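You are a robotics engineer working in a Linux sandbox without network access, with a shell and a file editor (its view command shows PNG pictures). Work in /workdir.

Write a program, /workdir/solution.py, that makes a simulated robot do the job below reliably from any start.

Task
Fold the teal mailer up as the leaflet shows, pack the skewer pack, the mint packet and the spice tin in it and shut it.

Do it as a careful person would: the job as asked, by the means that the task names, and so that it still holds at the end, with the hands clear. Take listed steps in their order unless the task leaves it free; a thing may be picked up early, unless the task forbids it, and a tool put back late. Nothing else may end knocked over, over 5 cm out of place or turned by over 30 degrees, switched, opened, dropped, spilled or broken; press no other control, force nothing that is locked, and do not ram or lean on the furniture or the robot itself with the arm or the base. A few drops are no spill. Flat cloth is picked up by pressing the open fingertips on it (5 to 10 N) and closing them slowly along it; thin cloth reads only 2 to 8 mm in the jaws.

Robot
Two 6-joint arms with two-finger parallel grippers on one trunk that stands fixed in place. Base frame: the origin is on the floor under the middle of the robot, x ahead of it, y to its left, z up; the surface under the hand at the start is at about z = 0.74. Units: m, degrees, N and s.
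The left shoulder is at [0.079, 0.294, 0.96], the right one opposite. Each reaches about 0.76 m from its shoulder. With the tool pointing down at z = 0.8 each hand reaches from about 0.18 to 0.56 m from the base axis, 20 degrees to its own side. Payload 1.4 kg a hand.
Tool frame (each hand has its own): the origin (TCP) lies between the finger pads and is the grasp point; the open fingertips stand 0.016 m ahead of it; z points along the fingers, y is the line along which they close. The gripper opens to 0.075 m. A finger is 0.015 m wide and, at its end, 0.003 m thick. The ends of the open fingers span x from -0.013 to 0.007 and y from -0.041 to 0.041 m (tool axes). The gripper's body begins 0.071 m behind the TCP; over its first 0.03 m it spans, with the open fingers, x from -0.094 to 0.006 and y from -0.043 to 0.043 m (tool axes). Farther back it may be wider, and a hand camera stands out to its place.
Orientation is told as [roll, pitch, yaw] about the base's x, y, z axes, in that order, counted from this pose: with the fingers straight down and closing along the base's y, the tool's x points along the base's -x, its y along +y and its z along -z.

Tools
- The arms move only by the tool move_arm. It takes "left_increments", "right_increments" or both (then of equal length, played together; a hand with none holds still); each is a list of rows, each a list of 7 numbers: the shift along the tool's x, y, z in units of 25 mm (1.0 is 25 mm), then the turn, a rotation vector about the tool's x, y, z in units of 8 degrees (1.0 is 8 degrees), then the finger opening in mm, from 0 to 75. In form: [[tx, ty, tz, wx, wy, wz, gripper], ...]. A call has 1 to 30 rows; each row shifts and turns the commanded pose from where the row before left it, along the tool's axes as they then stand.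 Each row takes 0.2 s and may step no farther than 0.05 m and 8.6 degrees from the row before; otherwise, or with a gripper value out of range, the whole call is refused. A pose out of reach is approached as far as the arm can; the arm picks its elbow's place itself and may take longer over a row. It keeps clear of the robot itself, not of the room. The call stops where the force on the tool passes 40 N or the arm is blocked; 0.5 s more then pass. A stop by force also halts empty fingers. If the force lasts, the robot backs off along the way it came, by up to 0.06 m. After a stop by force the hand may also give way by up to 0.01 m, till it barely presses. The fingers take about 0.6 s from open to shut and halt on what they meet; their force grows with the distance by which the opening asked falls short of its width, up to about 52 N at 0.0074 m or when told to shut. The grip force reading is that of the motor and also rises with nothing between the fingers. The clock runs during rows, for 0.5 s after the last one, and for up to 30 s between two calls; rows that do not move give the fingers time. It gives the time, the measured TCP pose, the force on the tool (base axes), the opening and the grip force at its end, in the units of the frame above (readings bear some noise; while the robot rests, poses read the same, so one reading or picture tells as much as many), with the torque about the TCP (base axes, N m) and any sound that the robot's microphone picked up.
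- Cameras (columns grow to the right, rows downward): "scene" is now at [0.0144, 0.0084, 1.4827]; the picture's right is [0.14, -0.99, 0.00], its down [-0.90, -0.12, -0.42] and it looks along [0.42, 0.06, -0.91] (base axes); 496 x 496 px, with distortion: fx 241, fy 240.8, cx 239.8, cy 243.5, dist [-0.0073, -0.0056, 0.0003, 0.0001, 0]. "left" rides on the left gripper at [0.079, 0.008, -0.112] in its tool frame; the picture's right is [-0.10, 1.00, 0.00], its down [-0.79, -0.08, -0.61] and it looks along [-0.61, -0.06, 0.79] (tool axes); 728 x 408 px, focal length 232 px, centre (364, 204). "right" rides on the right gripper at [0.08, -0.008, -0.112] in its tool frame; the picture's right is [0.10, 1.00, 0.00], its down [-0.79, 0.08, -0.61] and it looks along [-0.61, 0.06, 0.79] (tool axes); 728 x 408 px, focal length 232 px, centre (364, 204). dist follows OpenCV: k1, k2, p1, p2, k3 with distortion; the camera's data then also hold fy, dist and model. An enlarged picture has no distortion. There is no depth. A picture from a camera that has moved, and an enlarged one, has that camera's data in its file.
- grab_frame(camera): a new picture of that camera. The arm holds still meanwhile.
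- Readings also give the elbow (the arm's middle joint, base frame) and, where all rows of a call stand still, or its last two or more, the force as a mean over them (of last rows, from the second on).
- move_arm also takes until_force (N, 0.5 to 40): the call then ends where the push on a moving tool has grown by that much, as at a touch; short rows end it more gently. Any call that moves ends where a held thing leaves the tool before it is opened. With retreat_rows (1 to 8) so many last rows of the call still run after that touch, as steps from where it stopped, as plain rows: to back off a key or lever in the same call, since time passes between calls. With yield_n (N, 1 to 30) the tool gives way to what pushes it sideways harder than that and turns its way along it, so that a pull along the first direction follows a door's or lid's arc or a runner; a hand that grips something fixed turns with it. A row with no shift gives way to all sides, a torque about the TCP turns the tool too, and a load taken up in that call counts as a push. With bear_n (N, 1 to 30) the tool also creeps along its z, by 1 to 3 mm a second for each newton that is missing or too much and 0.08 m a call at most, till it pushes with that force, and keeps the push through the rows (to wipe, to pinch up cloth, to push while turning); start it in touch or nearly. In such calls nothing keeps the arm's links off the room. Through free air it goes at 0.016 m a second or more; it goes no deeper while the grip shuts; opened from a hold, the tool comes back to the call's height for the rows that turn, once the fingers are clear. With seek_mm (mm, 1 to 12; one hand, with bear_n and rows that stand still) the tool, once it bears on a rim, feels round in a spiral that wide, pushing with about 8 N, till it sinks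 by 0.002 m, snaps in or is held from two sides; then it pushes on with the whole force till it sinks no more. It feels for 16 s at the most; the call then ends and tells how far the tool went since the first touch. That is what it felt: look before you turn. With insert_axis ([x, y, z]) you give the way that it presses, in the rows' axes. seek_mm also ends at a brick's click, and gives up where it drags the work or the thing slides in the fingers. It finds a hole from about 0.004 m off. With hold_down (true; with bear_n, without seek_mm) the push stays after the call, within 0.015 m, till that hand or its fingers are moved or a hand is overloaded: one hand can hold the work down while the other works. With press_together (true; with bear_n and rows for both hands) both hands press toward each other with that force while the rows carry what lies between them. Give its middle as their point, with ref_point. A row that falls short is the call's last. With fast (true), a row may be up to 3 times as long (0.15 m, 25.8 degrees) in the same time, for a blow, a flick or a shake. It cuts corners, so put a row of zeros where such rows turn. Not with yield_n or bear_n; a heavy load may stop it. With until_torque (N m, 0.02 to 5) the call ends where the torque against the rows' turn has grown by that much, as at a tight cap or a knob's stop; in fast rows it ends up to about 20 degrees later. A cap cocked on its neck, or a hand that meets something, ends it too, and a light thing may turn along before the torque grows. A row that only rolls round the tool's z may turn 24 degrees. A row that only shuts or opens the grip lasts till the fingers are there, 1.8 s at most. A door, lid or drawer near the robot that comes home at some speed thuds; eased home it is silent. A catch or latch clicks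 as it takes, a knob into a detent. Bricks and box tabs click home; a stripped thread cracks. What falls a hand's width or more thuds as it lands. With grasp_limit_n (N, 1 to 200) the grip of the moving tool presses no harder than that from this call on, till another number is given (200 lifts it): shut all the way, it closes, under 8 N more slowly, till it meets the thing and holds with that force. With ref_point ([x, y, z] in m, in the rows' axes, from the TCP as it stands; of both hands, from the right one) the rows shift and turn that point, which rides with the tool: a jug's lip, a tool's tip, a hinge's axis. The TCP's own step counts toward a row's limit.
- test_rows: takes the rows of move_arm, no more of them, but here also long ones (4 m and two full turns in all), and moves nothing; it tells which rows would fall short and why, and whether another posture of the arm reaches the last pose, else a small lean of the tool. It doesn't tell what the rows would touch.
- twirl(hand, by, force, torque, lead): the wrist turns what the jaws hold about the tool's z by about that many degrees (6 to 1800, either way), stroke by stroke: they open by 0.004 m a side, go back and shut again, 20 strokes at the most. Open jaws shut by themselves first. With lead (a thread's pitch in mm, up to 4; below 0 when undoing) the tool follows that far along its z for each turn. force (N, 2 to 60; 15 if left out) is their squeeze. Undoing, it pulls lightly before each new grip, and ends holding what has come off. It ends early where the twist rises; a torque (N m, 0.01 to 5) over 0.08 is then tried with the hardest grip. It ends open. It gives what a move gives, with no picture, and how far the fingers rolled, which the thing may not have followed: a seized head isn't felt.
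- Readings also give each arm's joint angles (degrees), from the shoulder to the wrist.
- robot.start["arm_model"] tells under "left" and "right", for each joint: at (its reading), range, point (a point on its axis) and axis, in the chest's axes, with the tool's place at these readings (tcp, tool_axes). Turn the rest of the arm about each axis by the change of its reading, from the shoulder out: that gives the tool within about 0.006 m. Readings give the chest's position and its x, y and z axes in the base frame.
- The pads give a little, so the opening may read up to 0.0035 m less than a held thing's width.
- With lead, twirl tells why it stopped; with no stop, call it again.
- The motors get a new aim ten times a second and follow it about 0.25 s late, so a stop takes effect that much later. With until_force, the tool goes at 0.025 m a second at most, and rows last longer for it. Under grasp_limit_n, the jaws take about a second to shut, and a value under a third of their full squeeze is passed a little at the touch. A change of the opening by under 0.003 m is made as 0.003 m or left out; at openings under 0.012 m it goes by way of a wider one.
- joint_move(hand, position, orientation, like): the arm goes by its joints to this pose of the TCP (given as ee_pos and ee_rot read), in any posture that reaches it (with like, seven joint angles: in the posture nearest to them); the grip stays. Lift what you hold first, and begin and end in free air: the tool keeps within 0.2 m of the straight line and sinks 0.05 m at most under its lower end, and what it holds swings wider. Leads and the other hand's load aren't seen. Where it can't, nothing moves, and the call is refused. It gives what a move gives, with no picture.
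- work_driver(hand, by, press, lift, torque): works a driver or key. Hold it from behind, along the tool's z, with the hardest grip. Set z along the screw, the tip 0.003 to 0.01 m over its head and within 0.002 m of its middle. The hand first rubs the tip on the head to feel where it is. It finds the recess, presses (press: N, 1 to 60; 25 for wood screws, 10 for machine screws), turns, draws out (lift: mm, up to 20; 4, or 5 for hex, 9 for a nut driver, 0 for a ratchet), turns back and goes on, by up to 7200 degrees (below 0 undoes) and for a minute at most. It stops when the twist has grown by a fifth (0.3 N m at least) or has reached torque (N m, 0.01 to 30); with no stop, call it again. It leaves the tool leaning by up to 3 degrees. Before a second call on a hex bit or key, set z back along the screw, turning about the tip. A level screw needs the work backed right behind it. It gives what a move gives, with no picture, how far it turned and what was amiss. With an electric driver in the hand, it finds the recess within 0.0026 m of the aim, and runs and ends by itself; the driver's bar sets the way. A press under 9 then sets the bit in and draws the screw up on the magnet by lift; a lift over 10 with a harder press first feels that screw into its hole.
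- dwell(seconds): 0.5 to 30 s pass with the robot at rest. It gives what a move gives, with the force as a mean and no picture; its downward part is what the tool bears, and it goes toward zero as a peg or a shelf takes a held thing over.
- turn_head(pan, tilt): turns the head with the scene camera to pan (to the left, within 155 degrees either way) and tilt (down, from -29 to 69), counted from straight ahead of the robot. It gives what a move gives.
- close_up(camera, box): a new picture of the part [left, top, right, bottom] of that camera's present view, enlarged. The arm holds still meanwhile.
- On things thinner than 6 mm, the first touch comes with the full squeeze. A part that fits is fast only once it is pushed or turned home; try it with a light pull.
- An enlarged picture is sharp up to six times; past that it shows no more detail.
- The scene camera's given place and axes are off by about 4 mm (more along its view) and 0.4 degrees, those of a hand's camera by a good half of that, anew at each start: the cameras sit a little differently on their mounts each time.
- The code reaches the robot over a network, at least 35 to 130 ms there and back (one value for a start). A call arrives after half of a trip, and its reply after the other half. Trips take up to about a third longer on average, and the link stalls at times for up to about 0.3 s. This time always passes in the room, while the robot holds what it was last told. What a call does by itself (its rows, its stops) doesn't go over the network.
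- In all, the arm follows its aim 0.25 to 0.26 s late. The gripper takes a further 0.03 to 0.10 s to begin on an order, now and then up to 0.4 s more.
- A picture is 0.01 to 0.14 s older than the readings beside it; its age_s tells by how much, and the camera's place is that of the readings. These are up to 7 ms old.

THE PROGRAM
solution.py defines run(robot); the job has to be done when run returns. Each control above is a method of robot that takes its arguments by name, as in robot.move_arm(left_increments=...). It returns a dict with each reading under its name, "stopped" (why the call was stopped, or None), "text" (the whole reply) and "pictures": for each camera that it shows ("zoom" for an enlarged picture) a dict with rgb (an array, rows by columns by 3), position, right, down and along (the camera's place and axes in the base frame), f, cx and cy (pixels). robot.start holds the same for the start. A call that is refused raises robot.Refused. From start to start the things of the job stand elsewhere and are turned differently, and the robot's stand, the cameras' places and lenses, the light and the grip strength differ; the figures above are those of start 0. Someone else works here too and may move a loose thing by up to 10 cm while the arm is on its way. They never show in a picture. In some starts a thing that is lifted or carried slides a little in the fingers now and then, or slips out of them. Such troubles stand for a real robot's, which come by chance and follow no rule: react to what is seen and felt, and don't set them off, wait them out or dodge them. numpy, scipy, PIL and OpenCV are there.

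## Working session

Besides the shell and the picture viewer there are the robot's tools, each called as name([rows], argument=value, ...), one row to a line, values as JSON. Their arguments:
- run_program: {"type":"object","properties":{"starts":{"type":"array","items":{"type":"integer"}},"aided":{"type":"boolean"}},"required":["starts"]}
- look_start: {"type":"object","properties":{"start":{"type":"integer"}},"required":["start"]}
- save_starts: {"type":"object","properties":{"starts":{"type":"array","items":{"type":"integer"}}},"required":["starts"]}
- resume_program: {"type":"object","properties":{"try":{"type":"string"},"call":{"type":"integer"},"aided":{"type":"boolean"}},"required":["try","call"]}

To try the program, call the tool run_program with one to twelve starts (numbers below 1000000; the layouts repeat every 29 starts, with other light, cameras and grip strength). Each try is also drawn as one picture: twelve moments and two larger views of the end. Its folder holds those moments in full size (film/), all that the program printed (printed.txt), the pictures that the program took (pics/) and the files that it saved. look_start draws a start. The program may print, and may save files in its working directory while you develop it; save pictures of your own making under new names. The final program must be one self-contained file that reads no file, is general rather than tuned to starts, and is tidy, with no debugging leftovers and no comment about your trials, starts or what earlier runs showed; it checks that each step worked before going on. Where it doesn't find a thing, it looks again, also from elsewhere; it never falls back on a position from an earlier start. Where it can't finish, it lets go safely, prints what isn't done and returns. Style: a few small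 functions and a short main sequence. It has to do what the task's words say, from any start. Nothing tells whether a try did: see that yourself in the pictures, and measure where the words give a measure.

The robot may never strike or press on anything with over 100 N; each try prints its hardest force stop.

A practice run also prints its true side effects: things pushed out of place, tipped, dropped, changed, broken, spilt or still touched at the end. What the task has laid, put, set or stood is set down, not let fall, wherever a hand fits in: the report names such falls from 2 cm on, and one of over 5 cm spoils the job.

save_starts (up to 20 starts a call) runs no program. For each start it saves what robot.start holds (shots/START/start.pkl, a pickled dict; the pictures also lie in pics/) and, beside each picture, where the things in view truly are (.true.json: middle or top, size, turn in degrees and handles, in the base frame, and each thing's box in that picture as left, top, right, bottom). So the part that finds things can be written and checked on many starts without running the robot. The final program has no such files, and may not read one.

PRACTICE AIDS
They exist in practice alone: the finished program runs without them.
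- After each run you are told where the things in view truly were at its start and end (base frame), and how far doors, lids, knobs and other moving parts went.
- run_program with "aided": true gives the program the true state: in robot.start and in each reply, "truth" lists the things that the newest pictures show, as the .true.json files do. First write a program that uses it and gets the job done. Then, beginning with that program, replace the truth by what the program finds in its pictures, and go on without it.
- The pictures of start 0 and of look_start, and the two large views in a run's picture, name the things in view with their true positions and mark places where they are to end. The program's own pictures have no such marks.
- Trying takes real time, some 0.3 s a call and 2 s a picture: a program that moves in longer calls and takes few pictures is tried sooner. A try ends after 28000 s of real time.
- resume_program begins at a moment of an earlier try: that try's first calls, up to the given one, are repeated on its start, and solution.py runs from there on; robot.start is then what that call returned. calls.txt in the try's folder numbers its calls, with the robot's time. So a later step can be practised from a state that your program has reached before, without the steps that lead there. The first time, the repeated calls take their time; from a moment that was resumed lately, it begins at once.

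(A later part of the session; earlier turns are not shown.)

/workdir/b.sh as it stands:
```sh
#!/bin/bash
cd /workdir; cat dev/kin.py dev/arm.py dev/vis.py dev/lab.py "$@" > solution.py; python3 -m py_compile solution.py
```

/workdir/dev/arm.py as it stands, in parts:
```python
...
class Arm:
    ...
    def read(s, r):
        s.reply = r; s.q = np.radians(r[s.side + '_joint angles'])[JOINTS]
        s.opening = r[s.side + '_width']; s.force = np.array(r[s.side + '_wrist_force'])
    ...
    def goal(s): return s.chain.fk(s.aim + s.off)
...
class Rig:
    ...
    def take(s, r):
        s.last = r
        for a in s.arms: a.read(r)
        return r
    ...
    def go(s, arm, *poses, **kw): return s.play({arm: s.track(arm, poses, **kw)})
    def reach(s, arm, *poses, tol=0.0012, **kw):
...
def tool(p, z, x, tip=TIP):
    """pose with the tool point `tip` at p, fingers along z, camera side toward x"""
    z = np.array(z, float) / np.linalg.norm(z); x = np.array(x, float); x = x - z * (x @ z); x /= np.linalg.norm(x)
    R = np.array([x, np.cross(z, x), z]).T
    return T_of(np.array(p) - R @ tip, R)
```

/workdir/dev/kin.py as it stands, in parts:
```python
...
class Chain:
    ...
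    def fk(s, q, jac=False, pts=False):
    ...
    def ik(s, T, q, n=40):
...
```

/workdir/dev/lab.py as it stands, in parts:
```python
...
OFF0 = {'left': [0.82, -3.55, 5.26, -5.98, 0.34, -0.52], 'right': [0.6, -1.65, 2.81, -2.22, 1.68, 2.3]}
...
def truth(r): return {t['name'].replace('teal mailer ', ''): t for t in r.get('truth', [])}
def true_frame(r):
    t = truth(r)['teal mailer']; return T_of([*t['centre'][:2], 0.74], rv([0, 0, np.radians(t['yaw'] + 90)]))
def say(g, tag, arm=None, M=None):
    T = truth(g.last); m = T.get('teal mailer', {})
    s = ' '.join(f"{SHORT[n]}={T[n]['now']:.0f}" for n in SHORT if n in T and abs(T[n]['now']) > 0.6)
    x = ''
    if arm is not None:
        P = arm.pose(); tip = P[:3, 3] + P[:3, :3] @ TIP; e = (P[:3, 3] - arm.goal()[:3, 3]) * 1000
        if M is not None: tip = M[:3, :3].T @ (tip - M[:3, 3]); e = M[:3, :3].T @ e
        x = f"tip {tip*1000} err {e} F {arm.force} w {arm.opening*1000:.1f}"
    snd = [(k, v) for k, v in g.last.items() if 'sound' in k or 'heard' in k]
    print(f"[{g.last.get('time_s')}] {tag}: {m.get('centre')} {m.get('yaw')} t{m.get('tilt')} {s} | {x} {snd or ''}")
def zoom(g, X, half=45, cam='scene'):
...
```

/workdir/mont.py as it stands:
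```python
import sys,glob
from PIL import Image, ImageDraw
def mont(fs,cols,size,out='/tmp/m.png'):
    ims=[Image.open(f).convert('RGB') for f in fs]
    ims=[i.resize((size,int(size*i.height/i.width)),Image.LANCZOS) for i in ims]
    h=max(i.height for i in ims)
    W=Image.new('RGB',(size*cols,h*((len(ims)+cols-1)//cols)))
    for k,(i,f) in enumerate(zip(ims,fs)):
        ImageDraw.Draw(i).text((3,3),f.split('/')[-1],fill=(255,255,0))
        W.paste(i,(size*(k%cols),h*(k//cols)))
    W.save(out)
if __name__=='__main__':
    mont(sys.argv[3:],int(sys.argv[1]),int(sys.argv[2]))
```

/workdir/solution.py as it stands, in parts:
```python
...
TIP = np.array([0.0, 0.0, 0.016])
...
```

```bash
cd /workdir; d=$(ls -d runs/* | tail -1); cat $d/printed.txt; python3 mont.py 3 600 $(ls $d/pics/*.png | tail -n +4)
```

```text
[7.2] hold: [0.424, 0.016, 0.741] -90.0 t0  | tip [-13.   39.3   6.2] err [-12.3   8.9   3.6] F [-3.2  5.6 21.1] w 0.0 
[10.7] above: [0.424, 0.016, 0.741] -90.0 t0  | tip [  -0.2 -246.7   25.1] err [-0.1  0.1 -0.1] F [-8.   1.9  2.9] w 40.0 
[11.8] down 5: [0.424, 0.016, 0.741] -90.0 t0  | tip [   1.2 -247.2   20.8] err [ 1.2 -0.4  0.6] F [-8.3  2.4  3.7] w 40.0 
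[12.8] down 2: [0.424, 0.016, 0.741] -90.0 t0  | tip [   1.9 -247.1   18.8] err [ 1.9 -0.3  1.6] F [-7.2  1.9  2.5] w 40.0 
[13.6] down 0: [0.424, 0.016, 0.741] -90.0 t0  | tip [   2.2 -246.6   16.7] err [2.2 0.2 1.5] F [-5.4  0.4  2.8] w 40.0 
[14.3] down -2: [0.424, 0.016, 0.741] -90.0 t0  | tip [   3.3 -246.7   15.8] err [3.2 0.1 2.6] F [-6.1  1.   5.5] w 40.0 
[15.1] down -4: [0.424, 0.016, 0.741] -90.0 t0  | tip [   3.3 -246.7   15.8] err [3.2 0.1 4.6] F [-6.3  0.5  6.5] w 39.8 
[16.3] in -254: [0.424, 0.016, 0.741] -90.0 t0  | tip [   4.8 -245.3   16.9] err [ 4.6 -6.4  3.7] F [ 7.2 -8.7 -0.7] w 40.0 
[17.3] in -250: [0.424, 0.016, 0.741] -90.0 t0  | tip [   6.1 -241.4   16.8] err [ 5.7 -6.6  3.6] F [ 6.6 -7.2 -0.5] w 40.0 
[18.3] in -246: [0.424, 0.016, 0.741] -90.0 t0  | tip [   5.8 -238.5   16.6] err [ 5.4 -7.7  3.4] F [ 6.8 -5.1 -1.3] w 40.0 
[19.3] in -242: [0.424, 0.016, 0.741] -90.0 t0  | tip [   6.9 -234.7   17. ] err [ 6.5 -7.8  3.8] F [ 6.2 -6.2 -0.4] w 40.0 
[20.3] up 2: [0.424, 0.016, 0.741] -90.0 t0  | tip [   3.6 -232.5   17. ] err [ 3.4 -5.7 -3. ] F [ 6.6 -6.3 -4.8] w 40.3 
[21.3] up 4: [0.424, 0.016, 0.741] -90.0 t0  | tip [   0.1 -226.8   21.3] err [ 0.2 -0.2 -3.5] F [ 7.3 -1.9 -3.8] w 40.0 
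[22.5] up 8: [0.424, 0.016, 0.741] -90.0 t0  | tip [  -1.9 -226.5   29.6] err [-1.7 -1.1 -4.8] F [ 5.2 -2.9 -5. ] w 40.0 
[23.8] up 12: [0.424, 0.016, 0.741] -90.0 t0  | tip [  -3.6 -225.6   39. ] err [-3.3 -1.8 -5.1] F [ 3.2 -1.  -3.9] w 40.0 
[25.0] up 16: [0.424, 0.016, 0.741] -90.0 t0  | tip [  -4.1 -222.9   47.5] err [-3.9 -1.4 -6. ] F [ 1.9 -1.4 -4.6] w 40.0 
[26.2] up 20: [0.424, 0.016, 0.741] -90.0 t0  | tip [  -0.3 -218.9   59.2] err [-0.3 -0.5 -3.5] F [ 2.4 -1.9 -3.8] w 40.0 
[28.2] up 30: [0.424, 0.015, 0.741] -90.0 t0  | tip [  -0.8 -209.3   80.2] err [-0.6 -1.1 -4.4] F [-0.8 -1.4 -5.1] w 40.0 
[30.2] up 40: [0.424, 0.015, 0.741] -90.0 t0  | tip [  -0.1 -194.5  102.1] err [-0.1 -0.2 -2.4] F [-0.6 -1.6 -5.1] w 40.0 
[32.2] up 50: [0.424, 0.015, 0.741] -90.0 t0  | tip [  -0.8 -178.1  118.7] err [-0.8 -1.  -3. ] F [ 0.3 -1.7 -5.2] w 40.0 
[33.6] away: [0.424, 0.015, 0.741] -90.0 t0  | tip [   2.7 -257.8  114.6] err [ 2.6 -3.  -0.5] F [-8.1  4.3 -0.2] w 40.0 
[39.2] later: [0.424, 0.015, 0.741] -90.0 t0  |  
```

View /tmp/m.png

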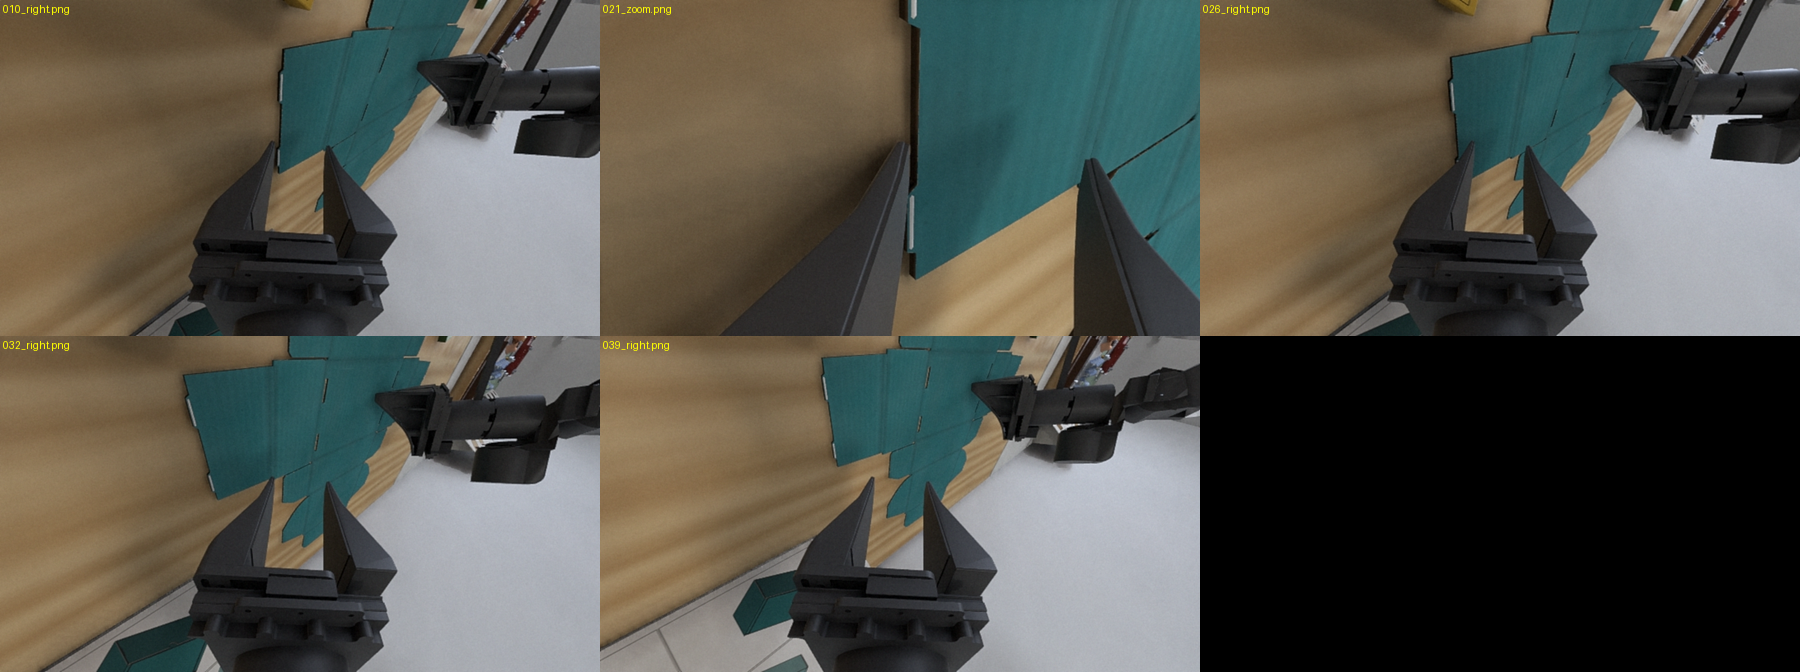

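```bash
cd /workdir; cat > dev/an7.py <<'E'
import sys,glob; sys.path.insert(0,'dev')
from kin import *
np.set_printoptions(precision=2,suppress=True,linewidth=200)
for run in sorted(glob.glob('runs/006*')):
    st,log=pickle.load(open(f'{run}/log.pkl','rb'))
    h='right'
    ch=Chain(st,h); L=[l for l in log if l[0]==h]; A=[];b=[];A2=[];b2=[]
    for _,j,p0,q,aim,cmd,lean,r in L:
        qc,_=ch.ik(cmd,q); T,J=ch.fk(q,True); M=-np.linalg.inv(J).T*(qc-q)
        A.append(np.c_[M[:3],np.eye(3)]); b.append(r[h+'_wrist_force']); A2.append(np.c_[M[3:],np.eye(3)]); b2.append(r[h+'_wrist_torque'])
    for A,b in ((A,b),(A2,b2)):
        A=np.vstack(A); b=np.concatenate(b); K=np.linalg.lstsq(A,b,rcond=None)[0]; print(K,(b-A@K).std(),b.std())
E
python3 dev/an7.py
```

```text
[42.75 50.37 41.47  2.59 12.11  2.98  0.78 -0.36  0.05] 0.8881595005190254 3.603102698339856
[-6.32 -0.92 -0.22  1.83  4.78  1.89 -0.01  0.01  0.01] 0.050545097481155536 0.08285205350540038
[50.44 49.9  41.35  2.05 -4.96  3.16  0.72 -0.14  0.13] 0.8619907344914792 3.7162690136673966
[-6.4  -1.16  0.3   1.75  4.68  1.95 -0.01  0.02  0.01] 0.0510921992112952 0.08663984182440561
[44.37 47.61 45.26  2.46  1.99  2.3   0.58 -0.24  0.33] 0.8357061045190342 3.529459354254322
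[-2.21 -0.67  0.3   2.2   4.21  0.92 -0.02  0.02  0.01] 0.04803648691224401 0.08122040652895303
```

```bash
cd /workdir; python3 - <<'E'
s=open('dev/lab.py').read()
s=s.replace("    print(f\"[{g.last","    log(f\"[{g.last")
s+='''
def log(*a):
    with open('log.txt', 'a') as f: print(*a, file=f)
def lab(robot):
    g = Rig(robot)
    for a in g.arms: a.off = np.radians(OFF0[a.side])
    return g, g.left, g.right
def frameP(M): return lambda u, v, z: M[:3, :3] @ (np.array([u, v, z]) / 1000) + M[:3, 3]
'''
open('dev/lab.py','w').write(s)
E
cat > v.sh <<'E'
#!/bin/bash
# v.sh [cols size] : show log + montage of last run
cd /workdir; d=$(ls -d runs/* | tail -1); echo $d; cat $d/log.txt; python3 mont.py ${1:-3} ${2:-600} $(ls $d/pics/*.png | grep -v '/000_')
E
chmod +x v.sh
cat > dev/e3.py <<'E'
def run(robot):
    g, L, R = lab(robot)
    M = true_frame(robot.start); P = frameP(M)
    lo = np.array([0, -0.0215, 0.016])
    zR = [0.1, 0.7, -0.7]; zL = [0.3, -0.4, -0.85]
    g.go(R, tool(P(0, -265, 60), zR, [-1, 0, 0], lo), width=40)
    g.go(L, tool(P(0, 30, 20), zL, [-1, 0, 0]), tool(P(0, 30, 2), zL, [-1, 0, 0]), width=0, step=0.015)
    g.go(L, L.goal(), push=[0, 0, -10]); say(g, 'hold', L, M)
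    for tilt in (45, 57, 30):
        t = np.radians(tilt); zR = [0.1, np.sin(t), -np.cos(t)]
        g.reach(R, tool(P(0, -270, 40), zR, [-1, 0, 0], lo), tool(P(0, -258, 5), zR, [-1, 0, 0], lo)); say(g, f'above {tilt}', R, M)
        g.go(R, tool(P(0, -258, -0.5), zR, [-1, 0, 0], lo), step=0.003); say(g, f'down', R, M)
        for v in (-246, -238, -232):
            g.go(R, tool(P(0, v, 0), zR, [-1, 0, 0], lo), step=0.003); say(g, f'in {v}', R, M)
        robot.close_up(camera='right', box=[240, 120, 420, 240])
        for a in (2, 4, 8, 12, 20, 30):
            t = np.radians(a)
            g.go(R, tool(P(0, -103 - 129*np.cos(t), 139*np.sin(t)), zR, [-1, 0, 0], lo), step=0.004); say(g, f'up {a}', R, M)
            if a in (4, 12): robot.grab_frame(camera='right')
        g.go(R, tool(P(0, -270, 70), zR, [-1, 0, 0], lo)); say(g, 'away', R, M)
        if truth(g.last)['right outer wall']['now'] > 3: break
    g.take(robot.dwell(seconds=5)); say(g, 'later')
E
./b.sh dev/e3.py
```

```text
(no output)
```

run_program(starts=[0], aided=true)

```text
start 0: the program ran to its end; ended at 69 s after 59 calls; force stops 0; side effects: kit box is still touched; picture: runs/008_start0/film.png
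truly, at the start (base frame, m): teal mailer middle [0.424, 0.016, 0.741], turned -90.0 degrees; skewer pack middle [0.3, -0.295, 0.748], turned -112.0 degrees; teal mailer inside top [0.428, 0.016, 0.743], turned -90.0 degrees; mint packet middle [0.284, 0.262, 0.748], turned -157.0 degrees; spice tin middle [0.228, 0.411, 0.748], turned -64.0 degrees; teal mailer left front ear middle [0.329, 0.144, 0.741], turned to -0.0 degrees (shut 90.0, open 0.0); teal mailer front wall middle [0.327, 0.017, 0.741], turned to 0.0 degrees (shut 90.0, open 0.0); teal mailer right front ear middle [0.327, -0.111, 0.741], turned to -0.0 degrees (shut 90.0, open 0.0); teal mailer left wall top middle [0.425, 0.194, 0.741], turned to 0.0 degrees (shut 90.0, open 0.0); teal mailer left inner wall middle [0.425, 0.232, 0.741], turned to 0.0 degrees (shut 90.0, open 0.0); teal mailer left outer wall middle [0.425, 0.155, 0.741], turned to 0.0 degrees (shut 90.0, open 0.0); teal mailer right outer wall middle [0.423, -0.123, 0.741], turned to 0.0 degrees (shut 90.0, open 0.0); teal mailer right wall top middle [0.423, -0.162, 0.741], turned to 0.0 degrees (shut 90.0, open 0.0); teal mailer left back ear middle [0.52, 0.143, 0.741], turned to 0.0 degrees (shut 90.0, open 0.0); teal mailer right inner wall middle [0.422, -0.2, 0.741], turned to 0.0 degrees (shut 90.0, open 0.0); teal mailer right back ear middle [0.519, -0.112, 0.741], turned to 0.0 degrees (shut 90.0, open 0.0)
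truly, at the end (base frame, m): teal mailer middle [0.425, 0.014, 0.741], turned -90.0 degrees; skewer pack middle [0.3, -0.295, 0.748], turned -112.0 degrees; teal mailer inside top [0.429, 0.014, 0.743], turned -90.0 degrees; mint packet middle [0.284, 0.262, 0.748], turned -157.0 degrees; spice tin middle [0.228, 0.411, 0.748], turned -64.0 degrees; teal mailer right inner wall middle [0.424, -0.202, 0.745], turned to -1.0 degrees (shut 90.0, open 0.0); teal mailer front wall middle [0.328, 0.014, 0.741], turned to 0.0 degrees (shut 90.0, open 0.0); teal mailer left outer wall middle [0.426, 0.153, 0.741], turned to 0.0 degrees (shut 90.0, open 0.0); teal mailer back wall middle [0.522, 0.013, 0.741], turned to 0.0 degrees (shut 90.0, open 0.0); teal mailer right wall top middle [0.424, -0.164, 0.742], turned to 5.0 degrees (shut 90.0, open 0.0); teal mailer left front ear middle [0.33, 0.142, 0.742], turned to 0.0 degrees (shut 90.0, open 0.0); teal mailer left back ear middle [0.521, 0.141, 0.741], turned to 0.0 degrees (shut 90.0, open 0.0); teal mailer left wall top middle [0.426, 0.192, 0.742], turned to -0.0 degrees (shut 90.0, open 0.0); teal mailer right outer wall middle [0.424, -0.125, 0.742], turned to 0.3 degrees (shut 90.0, open 0.0); teal mailer left inner wall middle [0.426, 0.23, 0.742], turned to -0.0 degrees (shut 90.0, open 0.0); teal mailer right back ear middle [0.52, -0.114, 0.742], turned to 0.0 degrees (shut 90.0, open 0.0)
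truly, parts that move: teal mailer left front ear turns from 90 (shut) to 0 (open) degrees: -0 at the start, -0 to -0 on the way, 0 at the end; teal mailer front wall turns from 90 (shut) to 0 (open) degrees: 0 at the start, 0 to 0 on the way, 0 at the end; teal mailer right front ear turns from 90 (shut) to 0 (open) degrees: -0 at the start, -0 to -0 on the way, 0 at the end; teal mailer left wall top turns from 90 (shut) to 0 (open) degrees: 0 at the start, 0 to 0 on the way, -0 at the end; teal mailer left inner wall turns from 90 (shut) to 0 (open) degrees: 0 at the start, 0 to 0 on the way, -0 at the end; teal mailer left outer wall turns from 90 (shut) to 0 (open) degrees: 0 at the start, 0 to 0 on the way, 0 at the end; teal mailer right outer wall turns from 90 (shut) to 0 (open) degrees: 0 at the start, 0 to 13.6 on the way, 0.3 at the end; teal mailer right wall top turns from 90 (shut) to 0 (open) degrees: 0 at the start, 0 to 23 on the way, 5 at the end
```

```bash
/workdir/v.sh
```

```text
runs/008_start0
[8.4] hold: [0.425, 0.014, 0.741] -90.0 t0  | tip [ 1.1 30.5  6.8] err [1.  0.6 4.7] F [ 0.3  2.8 17. ] w 0.0 
[11.9] above 45: [0.425, 0.014, 0.741] -90.0 t0  | tip [   0.5 -242.7   19.2] err [ 0.5  0.1 -1. ] F [ 1.3 -2.1  2.3] w 40.0 
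[12.9] down: [0.425, 0.014, 0.741] -90.0 t0  | tip [   1.7 -242.9   16. ] err [ 1.6 -0.   1.3] F [ 0.6 -1.7  4.4] w 40.0 
[14.5] in -246: [0.425, 0.014, 0.741] -90.0 t0  | tip [   3.1 -236.4   16.7] err [ 3.  -5.6  1.5] F [ 6.3 -3.7 -3.6] w 40.0 
[15.7] in -238: [0.425, 0.014, 0.741] -90.0 t0  | tip [   6.8 -233.2   17. ] err [  6.3 -10.3   1.8] F [ 6.3 -8.2 -1.1] w 40.0 
[16.6] in -232: [0.425, 0.014, 0.741] -90.0 t0  | tip [   8.6 -233.    16.4] err [  8.  -15.9   1.4] F [ 6.6 -9.8  0.4] w 40.3 
[17.7] up 2: [0.425, 0.014, 0.741] -90.0 t0  | tip [   7.4 -232.7   16.7] err [  6.9 -15.6  -3. ] F [ 6.5 -8.  -3.7] w 40.3 
[18.7] up 4: [0.425, 0.014, 0.741] -90.0 t0  | tip [   5.9 -232.7   16.9] err [  5.5 -15.7  -7.6] F [ 7.  -8.3 -4.7] w 40.5 
[20.0] up 8: [0.425, 0.014, 0.741] -90.0 t0  | tip [  -2.3 -216.7   27.8] err [-2.1 -1.  -6.5] F [ 7.3 -1.9 -4.6] w 40.0 
[21.2] up 12: [0.425, 0.014, 0.741] -90.0 t0  | tip [   1.5 -216.    40.9] err [ 1.4 -1.9 -3. ] F [ 5.2 -2.4 -3.5] w 40.0 
[22.9] up 20: [0.425, 0.014, 0.741] -90.0 t0  | tip [   1.3 -211.9   58.5] err [ 1.3 -2.7 -4. ] F [ 0.3  0.  -4.3] w 40.0 
[24.7] up 30: [0.425, 0.014, 0.741] -90.0 t0  | tip [  -0.1 -202.8   79.4] err [ 0.  -3.1 -5.1] F [-1.3 -1.8 -4.4] w 40.0 
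[25.9] away: [0.425, 0.014, 0.741] -90.0 t0  | tip [   2.5 -255.4   84.9] err [ 2.3 -0.5 -0.3] F [-8.1  4.1  0.9] w 40.0 
[30.7] above 57: [0.425, 0.014, 0.741] -90.0 t0  | tip [  -1.5 -245.9   22.9] err [-1.4  0.3 -0.1] F [ 4.7 -4.6 -3.6] w 40.0 
[31.7] down: [0.425, 0.014, 0.741] -90.0 t0  | tip [  -0.7 -246.7   19.2] err [-0.8 -0.4  1.7] F [-4.4  1.   3.8] w 40.0 
[33.3] in -246: [0.425, 0.014, 0.741] -90.0 t0  | tip [   1.3 -242.6   19.8] err [ 1.  -8.2  1.9] F [ 6.3 -7.1 -3.4] w 40.0 
[34.5] in -238: [0.425, 0.014, 0.741] -90.0 t0  | tip [   4.2 -236.7   20.4] err [  3.8 -10.3   2.4] F [ 4.7 -9.6 -2.8] w 40.0 
[35.7] in -232: [0.425, 0.014, 0.741] -90.0 t0  | tip [   8.  -235.6   19.9] err [  7.3 -15.2   2. ] F [  6.3 -11.9  -0.4] w 40.0 
[36.8] up 2: [0.425, 0.014, 0.741] -90.0 t0  | tip [   7.1 -235.6   20.5] err [  6.4 -15.2  -2.3] F [  5.7 -10.3  -3.1] w 40.3 
[37.8] up 4: [0.425, 0.014, 0.741] -90.0 t0  | tip [   6.5 -235.8   20.9] err [  5.8 -15.6  -6.6] F [ 6.5 -9.5 -4.5] w 40.3 
[39.1] up 8: [0.425, 0.014, 0.741] -90.0 t0 rT=3 rI=3 | tip [   5.4 -234.5   29.1] err [  4.8 -15.1  -8. ] F [  6.9 -10.7  -5.3] w 40.3 
[40.2] up 12: [0.425, 0.014, 0.741] -90.0 t0 rT=7 rI=7 | tip [   5.1 -232.5   38.9] err [  4.6 -14.8  -7.7] F [  6.9 -10.1  -4.2] w 40.3 
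[41.9] up 20: [0.425, 0.014, 0.741] -90.0 t0 rO=3 rT=13 rI=13 | tip [   5.4 -225.8   59. ] err [  4.8 -13.   -6.2] F [ 5.7 -8.7 -2.1] w 40.3 
[43.8] up 30: [0.425, 0.014, 0.741] -90.0 t0 rO=8 rT=23 rI=15 | tip [   5.2 -213.3   81.5] err [  4.7 -10.   -5.7] F [ 6.9 -7.5 -2.3] w 40.0 
[45.0] away: [0.425, 0.014, 0.741] -90.0 t0 rT=4 rI=-2 | tip [   4.2 -259.3   86.9] err [ 4.1 -0.9 -1. ] F [-6.6  5.4  1.4] w 40.0 
[49.5] above 30: [0.425, 0.014, 0.741] -90.0 t0 rT=4 rI=-2 | tip [  -0.4 -239.2   16.1] err [-0.4  0.2  0.3] F [-7.3  2.2  1.6] w 40.0 
[50.6] down: [0.425, 0.014, 0.741] -90.0 t0 rT=4 rI=-2 | tip [   3.4 -239.5   12.8] err [ 3.3 -0.1  2.5] F [-4.8  0.4  4.4] w 40.0 
[52.2] in -246: [0.425, 0.014, 0.741] -90.0 t0 rT=4 rI=-2 | tip [   2.4 -231.1   11.7] err [ 2.3 -3.7  0.9] F [ 6.6 -4.6 -1.5] w 40.0 
[53.4] in -238: [0.425, 0.014, 0.741] -90.0 t0 rT=4 rI=-2 | tip [   2.3 -230.7   11.2] err [  2.1 -11.    0.6] F [ 6.1 -5.7  0.4] w 40.0 
[54.4] in -232: [0.425, 0.014, 0.741] -90.0 t0 rT=4 rI=-2 | tip [   2.1 -229.4   11. ] err [  1.9 -15.4   0.5] F [ 7.6 -7.   1.3] w 40.3 
[55.4] up 2: [0.425, 0.014, 0.741] -90.0 t0 rT=4 rI=-2 | tip [   2.5 -229.4   11.2] err [  2.4 -15.4  -4.1] F [ 3.7 -6.1 -3.3] w 40.3 
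[56.4] up 4: [0.425, 0.014, 0.741] -90.0 t0 rT=5 rI=-2 | tip [   2.3 -229.4   12.1] err [  2.1 -15.5  -7.9] F [ 1.5 -4.4 -5.1] w 40.3 
[57.7] up 8: [0.425, 0.014, 0.741] -90.0 t0 rT=9 rI=2 | tip [   2.4 -228.4   22.7] err [  2.2 -15.4  -7. ] F [-0.4 -4.3 -4.9] w 40.3 
[58.9] up 12: [0.425, 0.014, 0.741] -90.0 t0 rO=2 rT=12 rI=4 | tip [   2.3 -226.9   31.6] err [  2.1 -15.6  -7.6] F [-1.6 -4.2 -4.2] w 40.3 
[60.6] up 20: [0.425, 0.014, 0.741] -90.0 t0 rO=7 rT=16 rI=7 | tip [   2.2 -219.8   50.1] err [  2.1 -13.5  -7.8] F [-0.3 -3.8 -3.9] w 40.3 
[62.4] up 30: [0.425, 0.014, 0.741] -90.0 t0 rO=14 rT=19 rI=10 | tip [   1.7 -208.4   72.1] err [  1.6 -11.6  -7.8] F [-0.8 -3.2 -5. ] w 40.3 
[63.5] away: [0.425, 0.014, 0.741] -90.0 t0 rT=5 rI=-1 | tip [   0.9 -251.3   81.4] err [0.8 0.1 0.7] F [-8.5  2.9  0.3] w 40.0 
[69.1] later: [0.425, 0.014, 0.741] -90.0 t0 rT=5 rI=-1 |  
```

View /tmp/m.png

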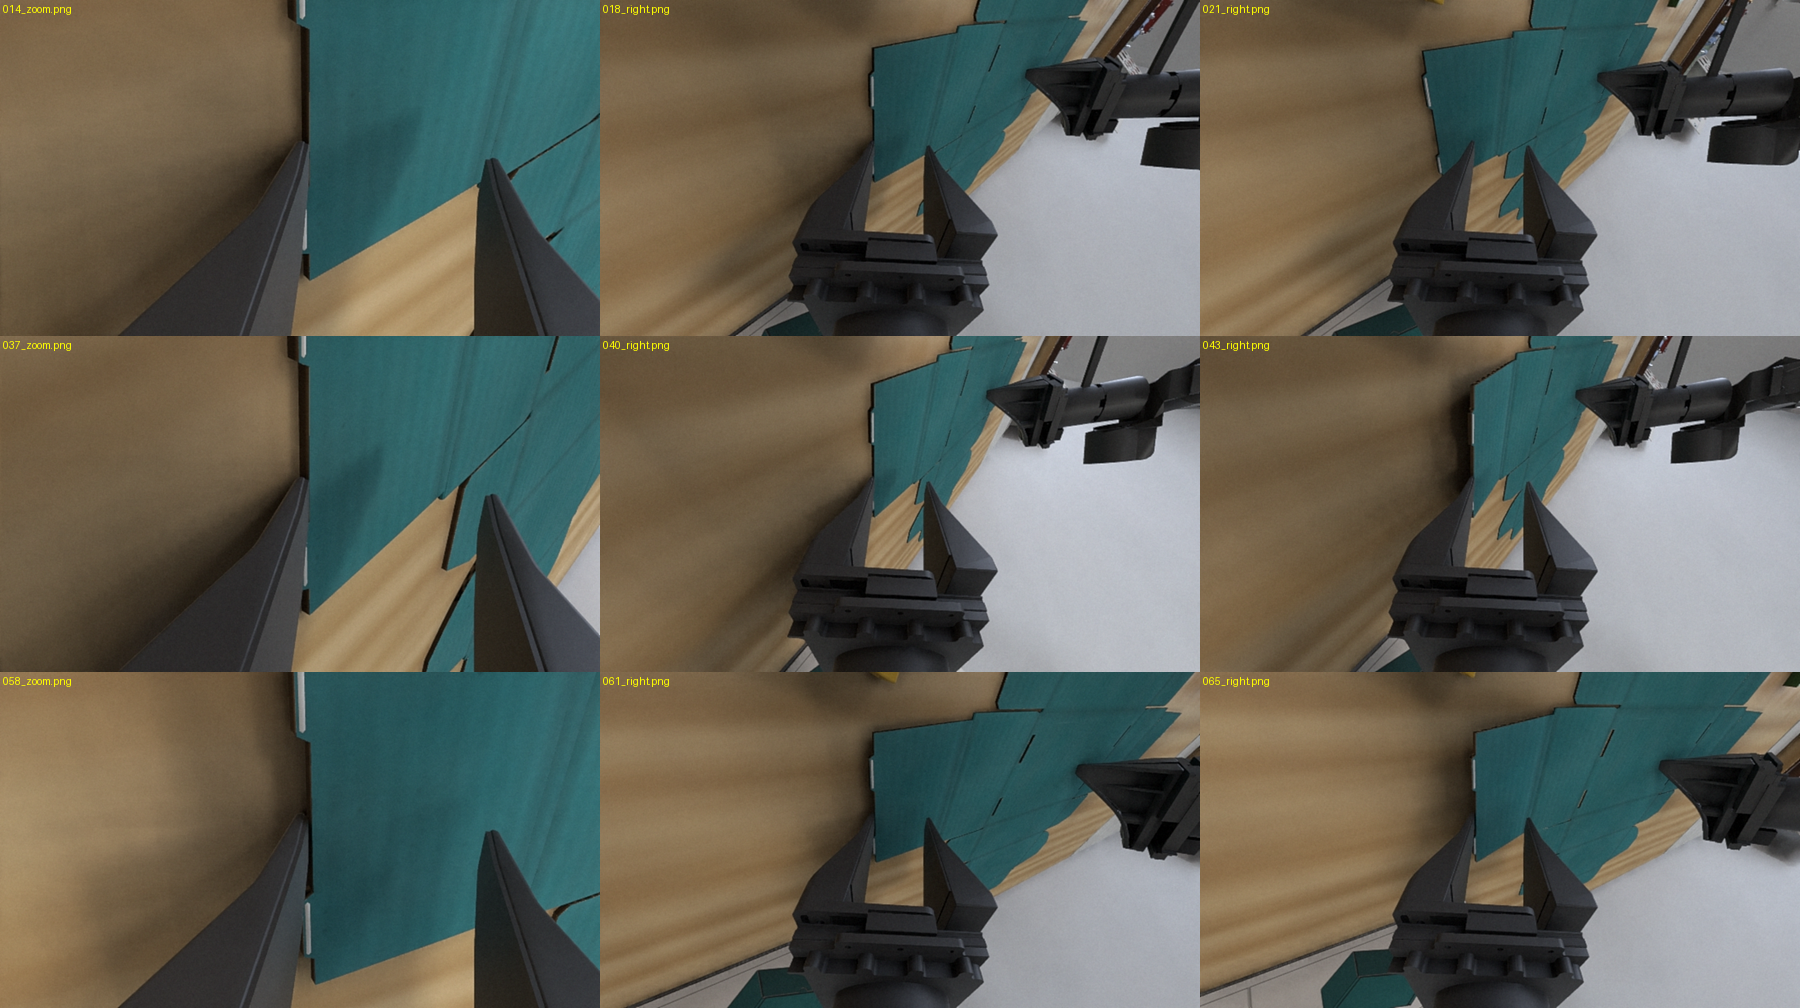

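```bash
cd /workdir
cat > dev/e4.py <<'E'
def run(robot):
    g, L, R = lab(robot)
    M = true_frame(robot.start); P = frameP(M)
    lo = np.array([0, -0.0215, 0.016])
    zL = [0.3, -0.55, -0.75]
    t = np.radians(30); zR = [0.1, np.sin(t), -np.cos(t)]
    g.go(R, tool(P(0, -265, 60), zR, [-1, 0, 0], lo), width=40)
    g.go(L, tool(P(0, 80, 20), zL, [-1, 0, 0]), tool(P(0, 80, 2), zL, [-1, 0, 0]), width=0, step=0.015)
    g.go(L, L.goal(), push=[0, 0, -10]); say(g, 'hold', L, M)
    g.reach(R, tool(P(0, -258, 5), zR, [-1, 0, 0], lo))
    g.go(R, tool(P(0, -258, -0.5), zR, [-1, 0, 0], lo), tool(P(0, -232, 0), zR, [-1, 0, 0], lo), step=0.004); say(g, f'in', R, M)
    def Z(tilt): t = np.radians(tilt); return [0.1, np.sin(t), -np.cos(t)]
    def arc(a, r, tilt, tip=lo): t = np.radians(a); return tool(P(0, -103 - r*np.cos(t), r*np.sin(t)), Z(tilt), [-1, 0, 0], tip)
    for a in (10, 20, 30, 40, 50, 60, 70):
        g.go(R, arc(a, 130, 30 + a*0.6), step=0.006); say(g, f'up {a}', R, M)
    robot.grab_frame(camera='right')
    g.go(R, tool(P(0, -290, 130), Z(70), [-1, 0, 0], lo), step=0.015); say(g, 'away', R, M)
    robot.grab_frame(camera='right')
    g.go(R, tool(P(0, -280, 15), Z(55), [-1, 0, 0]), width=0)
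    g.go(R, arc(5, 90, 55, TIP), arc(20, 62, 55, TIP), step=0.015); say(g, 'under', R, M)
    robot.grab_frame(camera='right')
    for top in (60, 90, 110, 130):
        g.go(R, *[arc(a, 62, 55 + min(a, 90)*0.3, TIP) for a in range(30, top + 1, 10)], step=0.012); say(g, f'fold {top}', R, M)
        if top > 100: robot.grab_frame(camera='right')
        g.go(R, *[arc(a, 62, 55 + min(a, 90)*0.3, TIP) for a in range(top, 19, -10)], step=0.02); say(g, f'released', R, M)
        g.take(robot.dwell(seconds=4)); say(g, 'later')
    g.take(robot.dwell(seconds=30)); say(g, 'later')
    robot.grab_frame(camera='right')
E
./b.sh dev/e4.py
```

```text
(no output)
```

run_program(starts=[0], aided=true)

```text
start 0: the program crashed; ended at 21 s after 13 calls; force stops 0; side effects: kit box is still touched; picture: runs/009_start0/film.png
truly, at the start (base frame, m): teal mailer middle [0.424, 0.016, 0.741], turned -90.0 degrees; skewer pack middle [0.3, -0.295, 0.748], turned -112.0 degrees; teal mailer inside top [0.428, 0.016, 0.743], turned -90.0 degrees; mint packet middle [0.284, 0.262, 0.748], turned -157.0 degrees; spice tin middle [0.228, 0.411, 0.748], turned -64.0 degrees; teal mailer left front ear middle [0.329, 0.144, 0.741], turned to -0.0 degrees (shut 90.0, open 0.0); teal mailer front wall middle [0.327, 0.017, 0.741], turned to 0.0 degrees (shut 90.0, open 0.0); teal mailer right front ear middle [0.327, -0.111, 0.741], turned to -0.0 degrees (shut 90.0, open 0.0); teal mailer left wall top middle [0.425, 0.194, 0.741], turned to 0.0 degrees (shut 90.0, open 0.0); teal mailer left inner wall middle [0.425, 0.232, 0.741], turned to 0.0 degrees (shut 90.0, open 0.0); teal mailer left outer wall middle [0.425, 0.155, 0.741], turned to 0.0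 degrees (shut 90.0, open 0.0); teal mailer right outer wall middle [0.423, -0.123, 0.741], turned to 0.0 degrees (shut 90.0, open 0.0); teal mailer right wall top middle [0.423, -0.162, 0.741], turned to 0.0 degrees (shut 90.0, open 0.0); teal mailer left back ear middle [0.52, 0.143, 0.741], turned to 0.0 degrees (shut 90.0, open 0.0); teal mailer right inner wall middle [0.422, -0.2, 0.741], turned to 0.0 degrees (shut 90.0, open 0.0); teal mailer right back ear middle [0.519, -0.112, 0.741], turned to 0.0 degrees (shut 90.0, open 0.0)
truly, at the end (base frame, m): teal mailer middle [0.426, 0.012, 0.741], turned -90.0 degrees; skewer pack middle [0.3, -0.295, 0.748], turned -112.0 degrees; teal mailer inside top [0.43, 0.012, 0.743], turned -90.0 degrees; mint packet middle [0.284, 0.262, 0.748], turned -157.0 degrees; spice tin middle [0.228, 0.411, 0.748], turned -64.0 degrees; teal mailer left outer wall middle [0.427, 0.151, 0.741], turned to 0.0 degrees (shut 90.0, open 0.0); teal mailer left wall top middle [0.427, 0.19, 0.742], turned to -0.0 degrees (shut 90.0, open 0.0); teal mailer left front ear middle [0.331, 0.14, 0.742], turned to 0.0 degrees (shut 90.0, open 0.0); teal mailer left back ear middle [0.523, 0.139, 0.742], turned to 0.0 degrees (shut 90.0, open 0.0); teal mailer left inner wall middle [0.428, 0.228, 0.742], turned to -0.0 degrees (shut 90.0, open 0.0); teal mailer front wall middle [0.33, 0.012, 0.742], turned to 0.0 degrees (shut 90.0, open 0.0); teal mailer back wall middle [0.524, 0.011, 0.741], turned to 0.0 degrees (shut 90.0, open 0.0); teal mailer right outer wall middle [0.426, -0.127, 0.742], turned to 0.0 degrees (shut 90.0, open 0.0); teal mailer right wall top middle [0.425, -0.166, 0.742], turned to -0.0 degrees (shut 90.0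, open 0.0); teal mailer right inner wall middle [0.425, -0.204, 0.742], turned to -0.0 degrees (shut 90.0, open 0.0); teal mailer right back ear middle [0.521, -0.116, 0.742], turned to 0.0 degrees (shut 90.0, open 0.0)
truly, parts that move: teal mailer left front ear turns from 90 (shut) to 0 (open) degrees: -0 at the start, -0 to -0 on the way, 0 at the end; teal mailer front wall turns from 90 (shut) to 0 (open) degrees: 0 at the start, 0 to 0 on the way, 0 at the end; teal mailer right front ear turns from 90 (shut) to 0 (open) degrees: -0 at the start, -0 to -0 on the way, -0 at the end; teal mailer left wall top turns from 90 (shut) to 0 (open) degrees: 0 at the start, 0 to 0 on the way, -0 at the end; teal mailer left inner wall turns from 90 (shut) to 0 (open) degrees: 0 at the start, 0 to 0 on the way, -0 at the end; teal mailer left outer wall turns from 90 (shut) to 0 (open) degrees: 0 at the start, 0 to 0 on the way, 0 at the end; teal mailer right outer wall turns from 90 (shut) to 0 (open) degrees: 0 at the start, 0 to 0 on the way, 0 at the end; teal mailer right wall top turns from 90 (shut) to 0 (open) degrees: 0 at the start, 0 to 0 on the way, -0 at the end
Traceback (most recent call last):
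  File "solution.py", line 206, in run
    g.go(R, tool(P(0, -290, 130), Z(70), [-1, 0, 0], lo), step=0.015); say(g, 'away', R, M)
    ~~~~^^^^^^^^^^^^^^^^^^^^^^^^^^^^^^^^^^^^^^^^^^^^^^^^^^^^^^^^^^^^^
  File "solution.py", line 120, in go
    def go(s, arm, *poses, **kw): return s.play({arm: s.track(arm, poses, **kw)})
                                                      ~~~~~~~^^^^^^^^^^^^^^^^^^
  File "solution.py", line 117, in track
    q = arm.joints(T, q); out.append((q, width, np.array(push, float)))
  File "solution.py", line 73, in joints
    raise Unreachable(f'{s.side} {T[:3,3].round(3)} {to_rpy(T[:3,:3]).round()} q {np.degrees(q).round()} e {e:.4f}')
<run_path>.Unreachable: right [ 0.4 -0.3  0.9] [70. -2. -5.] q [-21.  53.  75.  87.  22. -40.] e 0.0000
```

```bash
/workdir/v.sh
```

```text
runs/009_start0
[7.8] hold: [0.426, 0.012, 0.741] -90.0 t0  | tip [ 0.  78.9  7.2] err [ 0.  -0.8  5. ] F [-1.5  1.3 15.3] w 0.0 
[11.5] in: [0.426, 0.012, 0.741] -90.0 t0  | tip [   4.2 -231.9   12.4] err [  3.9 -17.7   2.1] F [ 6.3 -9.2  2.4] w 40.3 
[12.9] up 10: [0.426, 0.012, 0.741] -90.0 t0  | tip [  -1.5 -214.7   31.5] err [-1.3 -0.9 -3.6] F [ 0.9  3.  -4.5] w 40.0 
[14.3] up 20: [0.426, 0.012, 0.741] -90.0 t0  | tip [  -0.1 -210.7   55.5] err [ 0.  -1.4 -3.3] F [ 0.   2.  -3.2] w 40.0 
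[15.8] up 30: [0.426, 0.012, 0.741] -90.0 t0  | tip [  -1.  -203.    76.7] err [-0.9 -1.7 -4.1] F [-0.6  1.8 -4.5] w 40.0 
[17.1] up 40: [0.426, 0.012, 0.741] -90.0 t0  | tip [  -0.6 -191.2   97.1] err [-0.5 -1.1 -3.7] F [ 0.   1.5 -4.2] w 40.0 
[18.5] up 50: [0.426, 0.012, 0.741] -90.0 t0  | tip [   0.5 -176.7  112.9] err [ 0.5 -0.7 -5.1] F [ 7.9 -4.1 -2.2] w 40.0 
[19.9] up 60: [0.426, 0.012, 0.741] -90.0 t0  | tip [   0.3 -160.7  127.2] err [ 0.3 -1.4 -4.9] F [ 8.5 -4.8 -2.8] w 40.0 
[21.3] up 70: [0.426, 0.012, 0.741] -90.0 t0  | tip [  -0.8 -141.7  137.5] err [-0.7 -0.9 -4.9] F [ 8.8 -4.9 -3. ] w 40.0 
```

View /tmp/m.png

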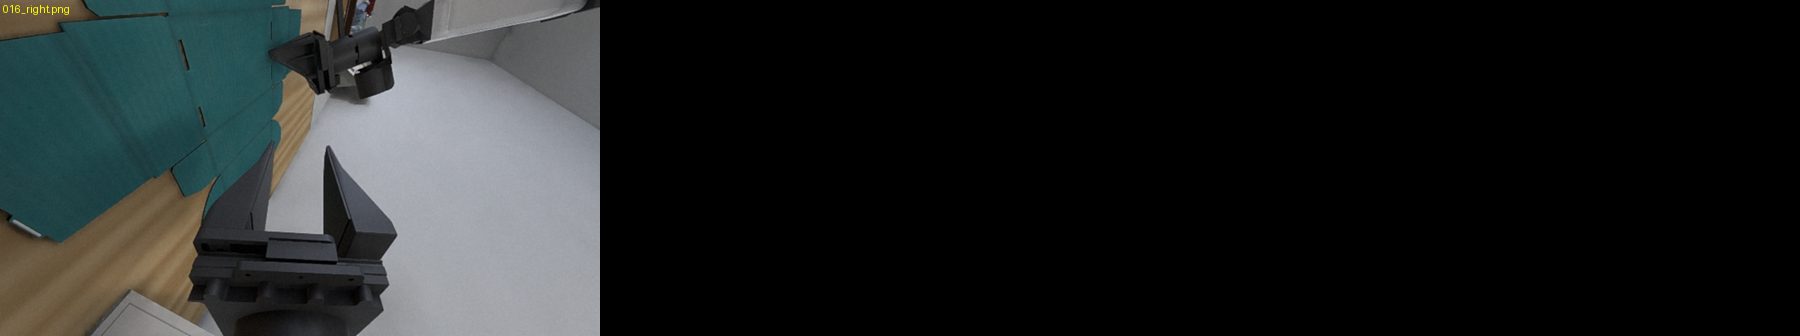

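```bash
cd /workdir; cat > dev/e4.py <<'E'
def run(robot):
    g, L, R = lab(robot)
    M = true_frame(robot.start); P = frameP(M)
    lo = np.array([0, -0.0315, 0.016])
    zL = [0.3, -0.45, -0.8]
    def Z(tilt): t = np.radians(tilt); return [0.15, np.sin(t), -np.cos(t)]
    zR = Z(15)
    g.go(R, tool(P(0, -265, 60), zR, [-1, 0, 0], lo), width=60)
    g.go(L, tool(P(0, 80, 20), zL, [-1, 0, 0]), tool(P(0, 80, 2), zL, [-1, 0, 0]), width=0, step=0.015)
    g.go(L, L.goal(), push=[0, 0, -10]); say(g, 'hold', L, M)
    M = true_frame(g.last); P = frameP(M)
    g.reach(R, tool(P(0, -256, 5), zR, [-1, 0, 0], lo))
    g.go(R, tool(P(0, -256, -3), zR, [-1, 0, 0], lo), step=0.004); say(g, f'down', R, M)
    g.go(R, tool(P(0, -232, -3), zR, [-1, 0, 0], lo), step=0.004); say(g, f'in', R, M)
    robot.close_up(camera='right', box=[240, 120, 360, 200])
    def arc(a, r, tilt, tip=lo): t = np.radians(a); return tool(P(0, -103 - r*np.cos(t), r*np.sin(t)), Z(tilt), [-1, 0, 0], tip)
    for a in (10, 20, 30, 40, 50, 60):
        g.go(R, arc(a, 130, 15 + a*0.6), step=0.006); say(g, f'up {a}', R, M)
    robot.grab_frame(camera='right')
    g.go(R, tool(P(0, -280, 110), Z(50), [-1, 0, 0], lo), step=0.015); say(g, 'away', R, M)
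    robot.grab_frame(camera='right')
    g.go(R, tool(P(0, -280, 15), Z(55), [-1, 0, 0]), width=0)
    g.go(R, arc(4, 100, 57, TIP), arc(20, 62, 57, TIP), step=0.015); say(g, 'under', R, M)
    robot.grab_frame(camera='right')
    for top in (60, 90, 110, 130):
        g.go(R, *[arc(a, 62, 57 + min(a, 90)*0.15, TIP) for a in range(30, top + 1, 10)], step=0.012); say(g, f'fold {top}', R, M)
        if top > 100: robot.grab_frame(camera='right')
        g.go(R, *[arc(a, 62, 57 + min(a, 90)*0.15, TIP) for a in range(top, 19, -10)], step=0.02); say(g, f'released', R, M)
        g.take(robot.dwell(seconds=4)); say(g, 'later')
    g.take(robot.dwell(seconds=30)); say(g, 'later')
    robot.grab_frame(camera='right')
E
./b.sh dev/e4.py
```

```text
(no output)
```

run_program(starts=[0], aided=true)

```text
start 0: the program ran to its end; ended at 97 s after 37 calls; force stops 1, the hardest at 40 N; side effects: kit box is still touched; picture: runs/010_start0/film.png
truly, at the start (base frame, m): teal mailer middle [0.424, 0.016, 0.741], turned -90.0 degrees; skewer pack middle [0.3, -0.295, 0.748], turned -112.0 degrees; teal mailer inside top [0.428, 0.016, 0.743], turned -90.0 degrees; mint packet middle [0.284, 0.262, 0.748], turned -157.0 degrees; spice tin middle [0.228, 0.411, 0.748], turned -64.0 degrees; teal mailer left front ear middle [0.329, 0.144, 0.741], turned to -0.0 degrees (shut 90.0, open 0.0); teal mailer front wall middle [0.327, 0.017, 0.741], turned to 0.0 degrees (shut 90.0, open 0.0); teal mailer right front ear middle [0.327, -0.111, 0.741], turned to -0.0 degrees (shut 90.0, open 0.0); teal mailer left wall top middle [0.425, 0.194, 0.741], turned to 0.0 degrees (shut 90.0, open 0.0); teal mailer left inner wall middle [0.425, 0.232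, 0.741], turned to 0.0 degrees (shut 90.0, open 0.0); teal mailer left outer wall middle [0.425, 0.155, 0.741], turned to 0.0 degrees (shut 90.0, open 0.0); teal mailer right outer wall middle [0.423, -0.123, 0.741], turned to 0.0 degrees (shut 90.0, open 0.0); teal mailer right wall top middle [0.423, -0.162, 0.741], turned to 0.0 degrees (shut 90.0, open 0.0); teal mailer left back ear middle [0.52, 0.143, 0.741], turned to 0.0 degrees (shut 90.0, open 0.0); teal mailer right inner wall middle [0.422, -0.2, 0.741], turned to 0.0 degrees (shut 90.0, open 0.0); teal mailer right back ear middle [0.519, -0.112, 0.741], turned to 0.0 degrees (shut 90.0, open 0.0)
truly, at the end (base frame, m): teal mailer middle [0.453, 0.15, 0.742], turned -96.0 degrees; skewer pack middle [0.3, -0.295, 0.748], turned -112.0 degrees; teal mailer inside top [0.457, 0.15, 0.743], turned -96.0 degrees; mint packet middle [0.28, 0.271, 0.748], turned -145.0 degrees; spice tin middle [0.228, 0.411, 0.748], turned -64.0 degrees; teal mailer front wall middle [0.356, 0.161, 0.742], turned to 0.1 degrees (shut 90.0, open 0.0); teal mailer right outer wall middle [0.438, 0.014, 0.752], turned to 17.6 degrees (shut 90.0, open 0.0); teal mailer right inner wall middle [0.431, -0.057, 0.781], turned to 1.3 degrees (shut 90.0, open 0.0); teal mailer right front ear middle [0.344, 0.034, 0.742], turned to 0.0 degrees (shut 90.0, open 0.0); teal mailer back wall middle [0.549, 0.14, 0.742], turned to -0.0 degrees (shut 90.0, open 0.0); teal mailer right wall top middle [0.434, -0.023, 0.764], turned to 7.5 degrees (shut 90.0, open 0.0); teal mailer right back ear middle [0.534, 0.013, 0.742], turned to 0.0 degrees (shut 90.0, open 0.0); teal mailer left outer wall middle [0.467, 0.289, 0.742], turned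 to 0.1 degrees (shut 90.0, open 0.0); teal mailer left front ear middle [0.371, 0.287, 0.742], turned to 0.9 degrees (shut 90.0, open 0.0); teal mailer left back ear middle [0.561, 0.267, 0.742], turned to 1.1 degrees (shut 90.0, open 0.0); teal mailer lid middle [0.644, 0.13, 0.741], turned to 0.0 degrees (shut 90.0, open 0.0)
truly, parts that move: teal mailer left front ear turns from 90 (shut) to 0 (open) degrees: -0 at the start, -0 to 1.2 on the way, 0.9 at the end; teal mailer front wall turns from 90 (shut) to 0 (open) degrees: 0 at the start, 0 to 0.2 on the way, 0.1 at the end; teal mailer right front ear turns from 90 (shut) to 0 (open) degrees: -0 at the start, -0 to -0 on the way, 0 at the end; teal mailer left wall top turns from 90 (shut) to 0 (open) degrees: 0 at the start, 0 to 0 on the way, 0 at the end; teal mailer left inner wall turns from 90 (shut) to 0 (open) degrees: 0 at the start, 0 to 0 on the way, -0 at the end; teal mailer left outer wall turns from 90 (shut) to 0 (open) degrees: 0 at the start, 0 to 0.6 on the way, 0.1 at the end; teal mailer right outer wall turns from 90 (shut) to 0 (open) degrees: 0 at the start, 0 to 43.4 on the way, 17.6 at the end; teal mailer right wall top turns from 90 (shut) to 0 (open) degrees: 0 at the start, 0 to 12.7 on the way, 7.5 at the end
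STOP stopped in row 9 (right hand): the force on the tool passed its limit at 40 N (the readings are from after the stop); the commanded pose is now the measured one []
```

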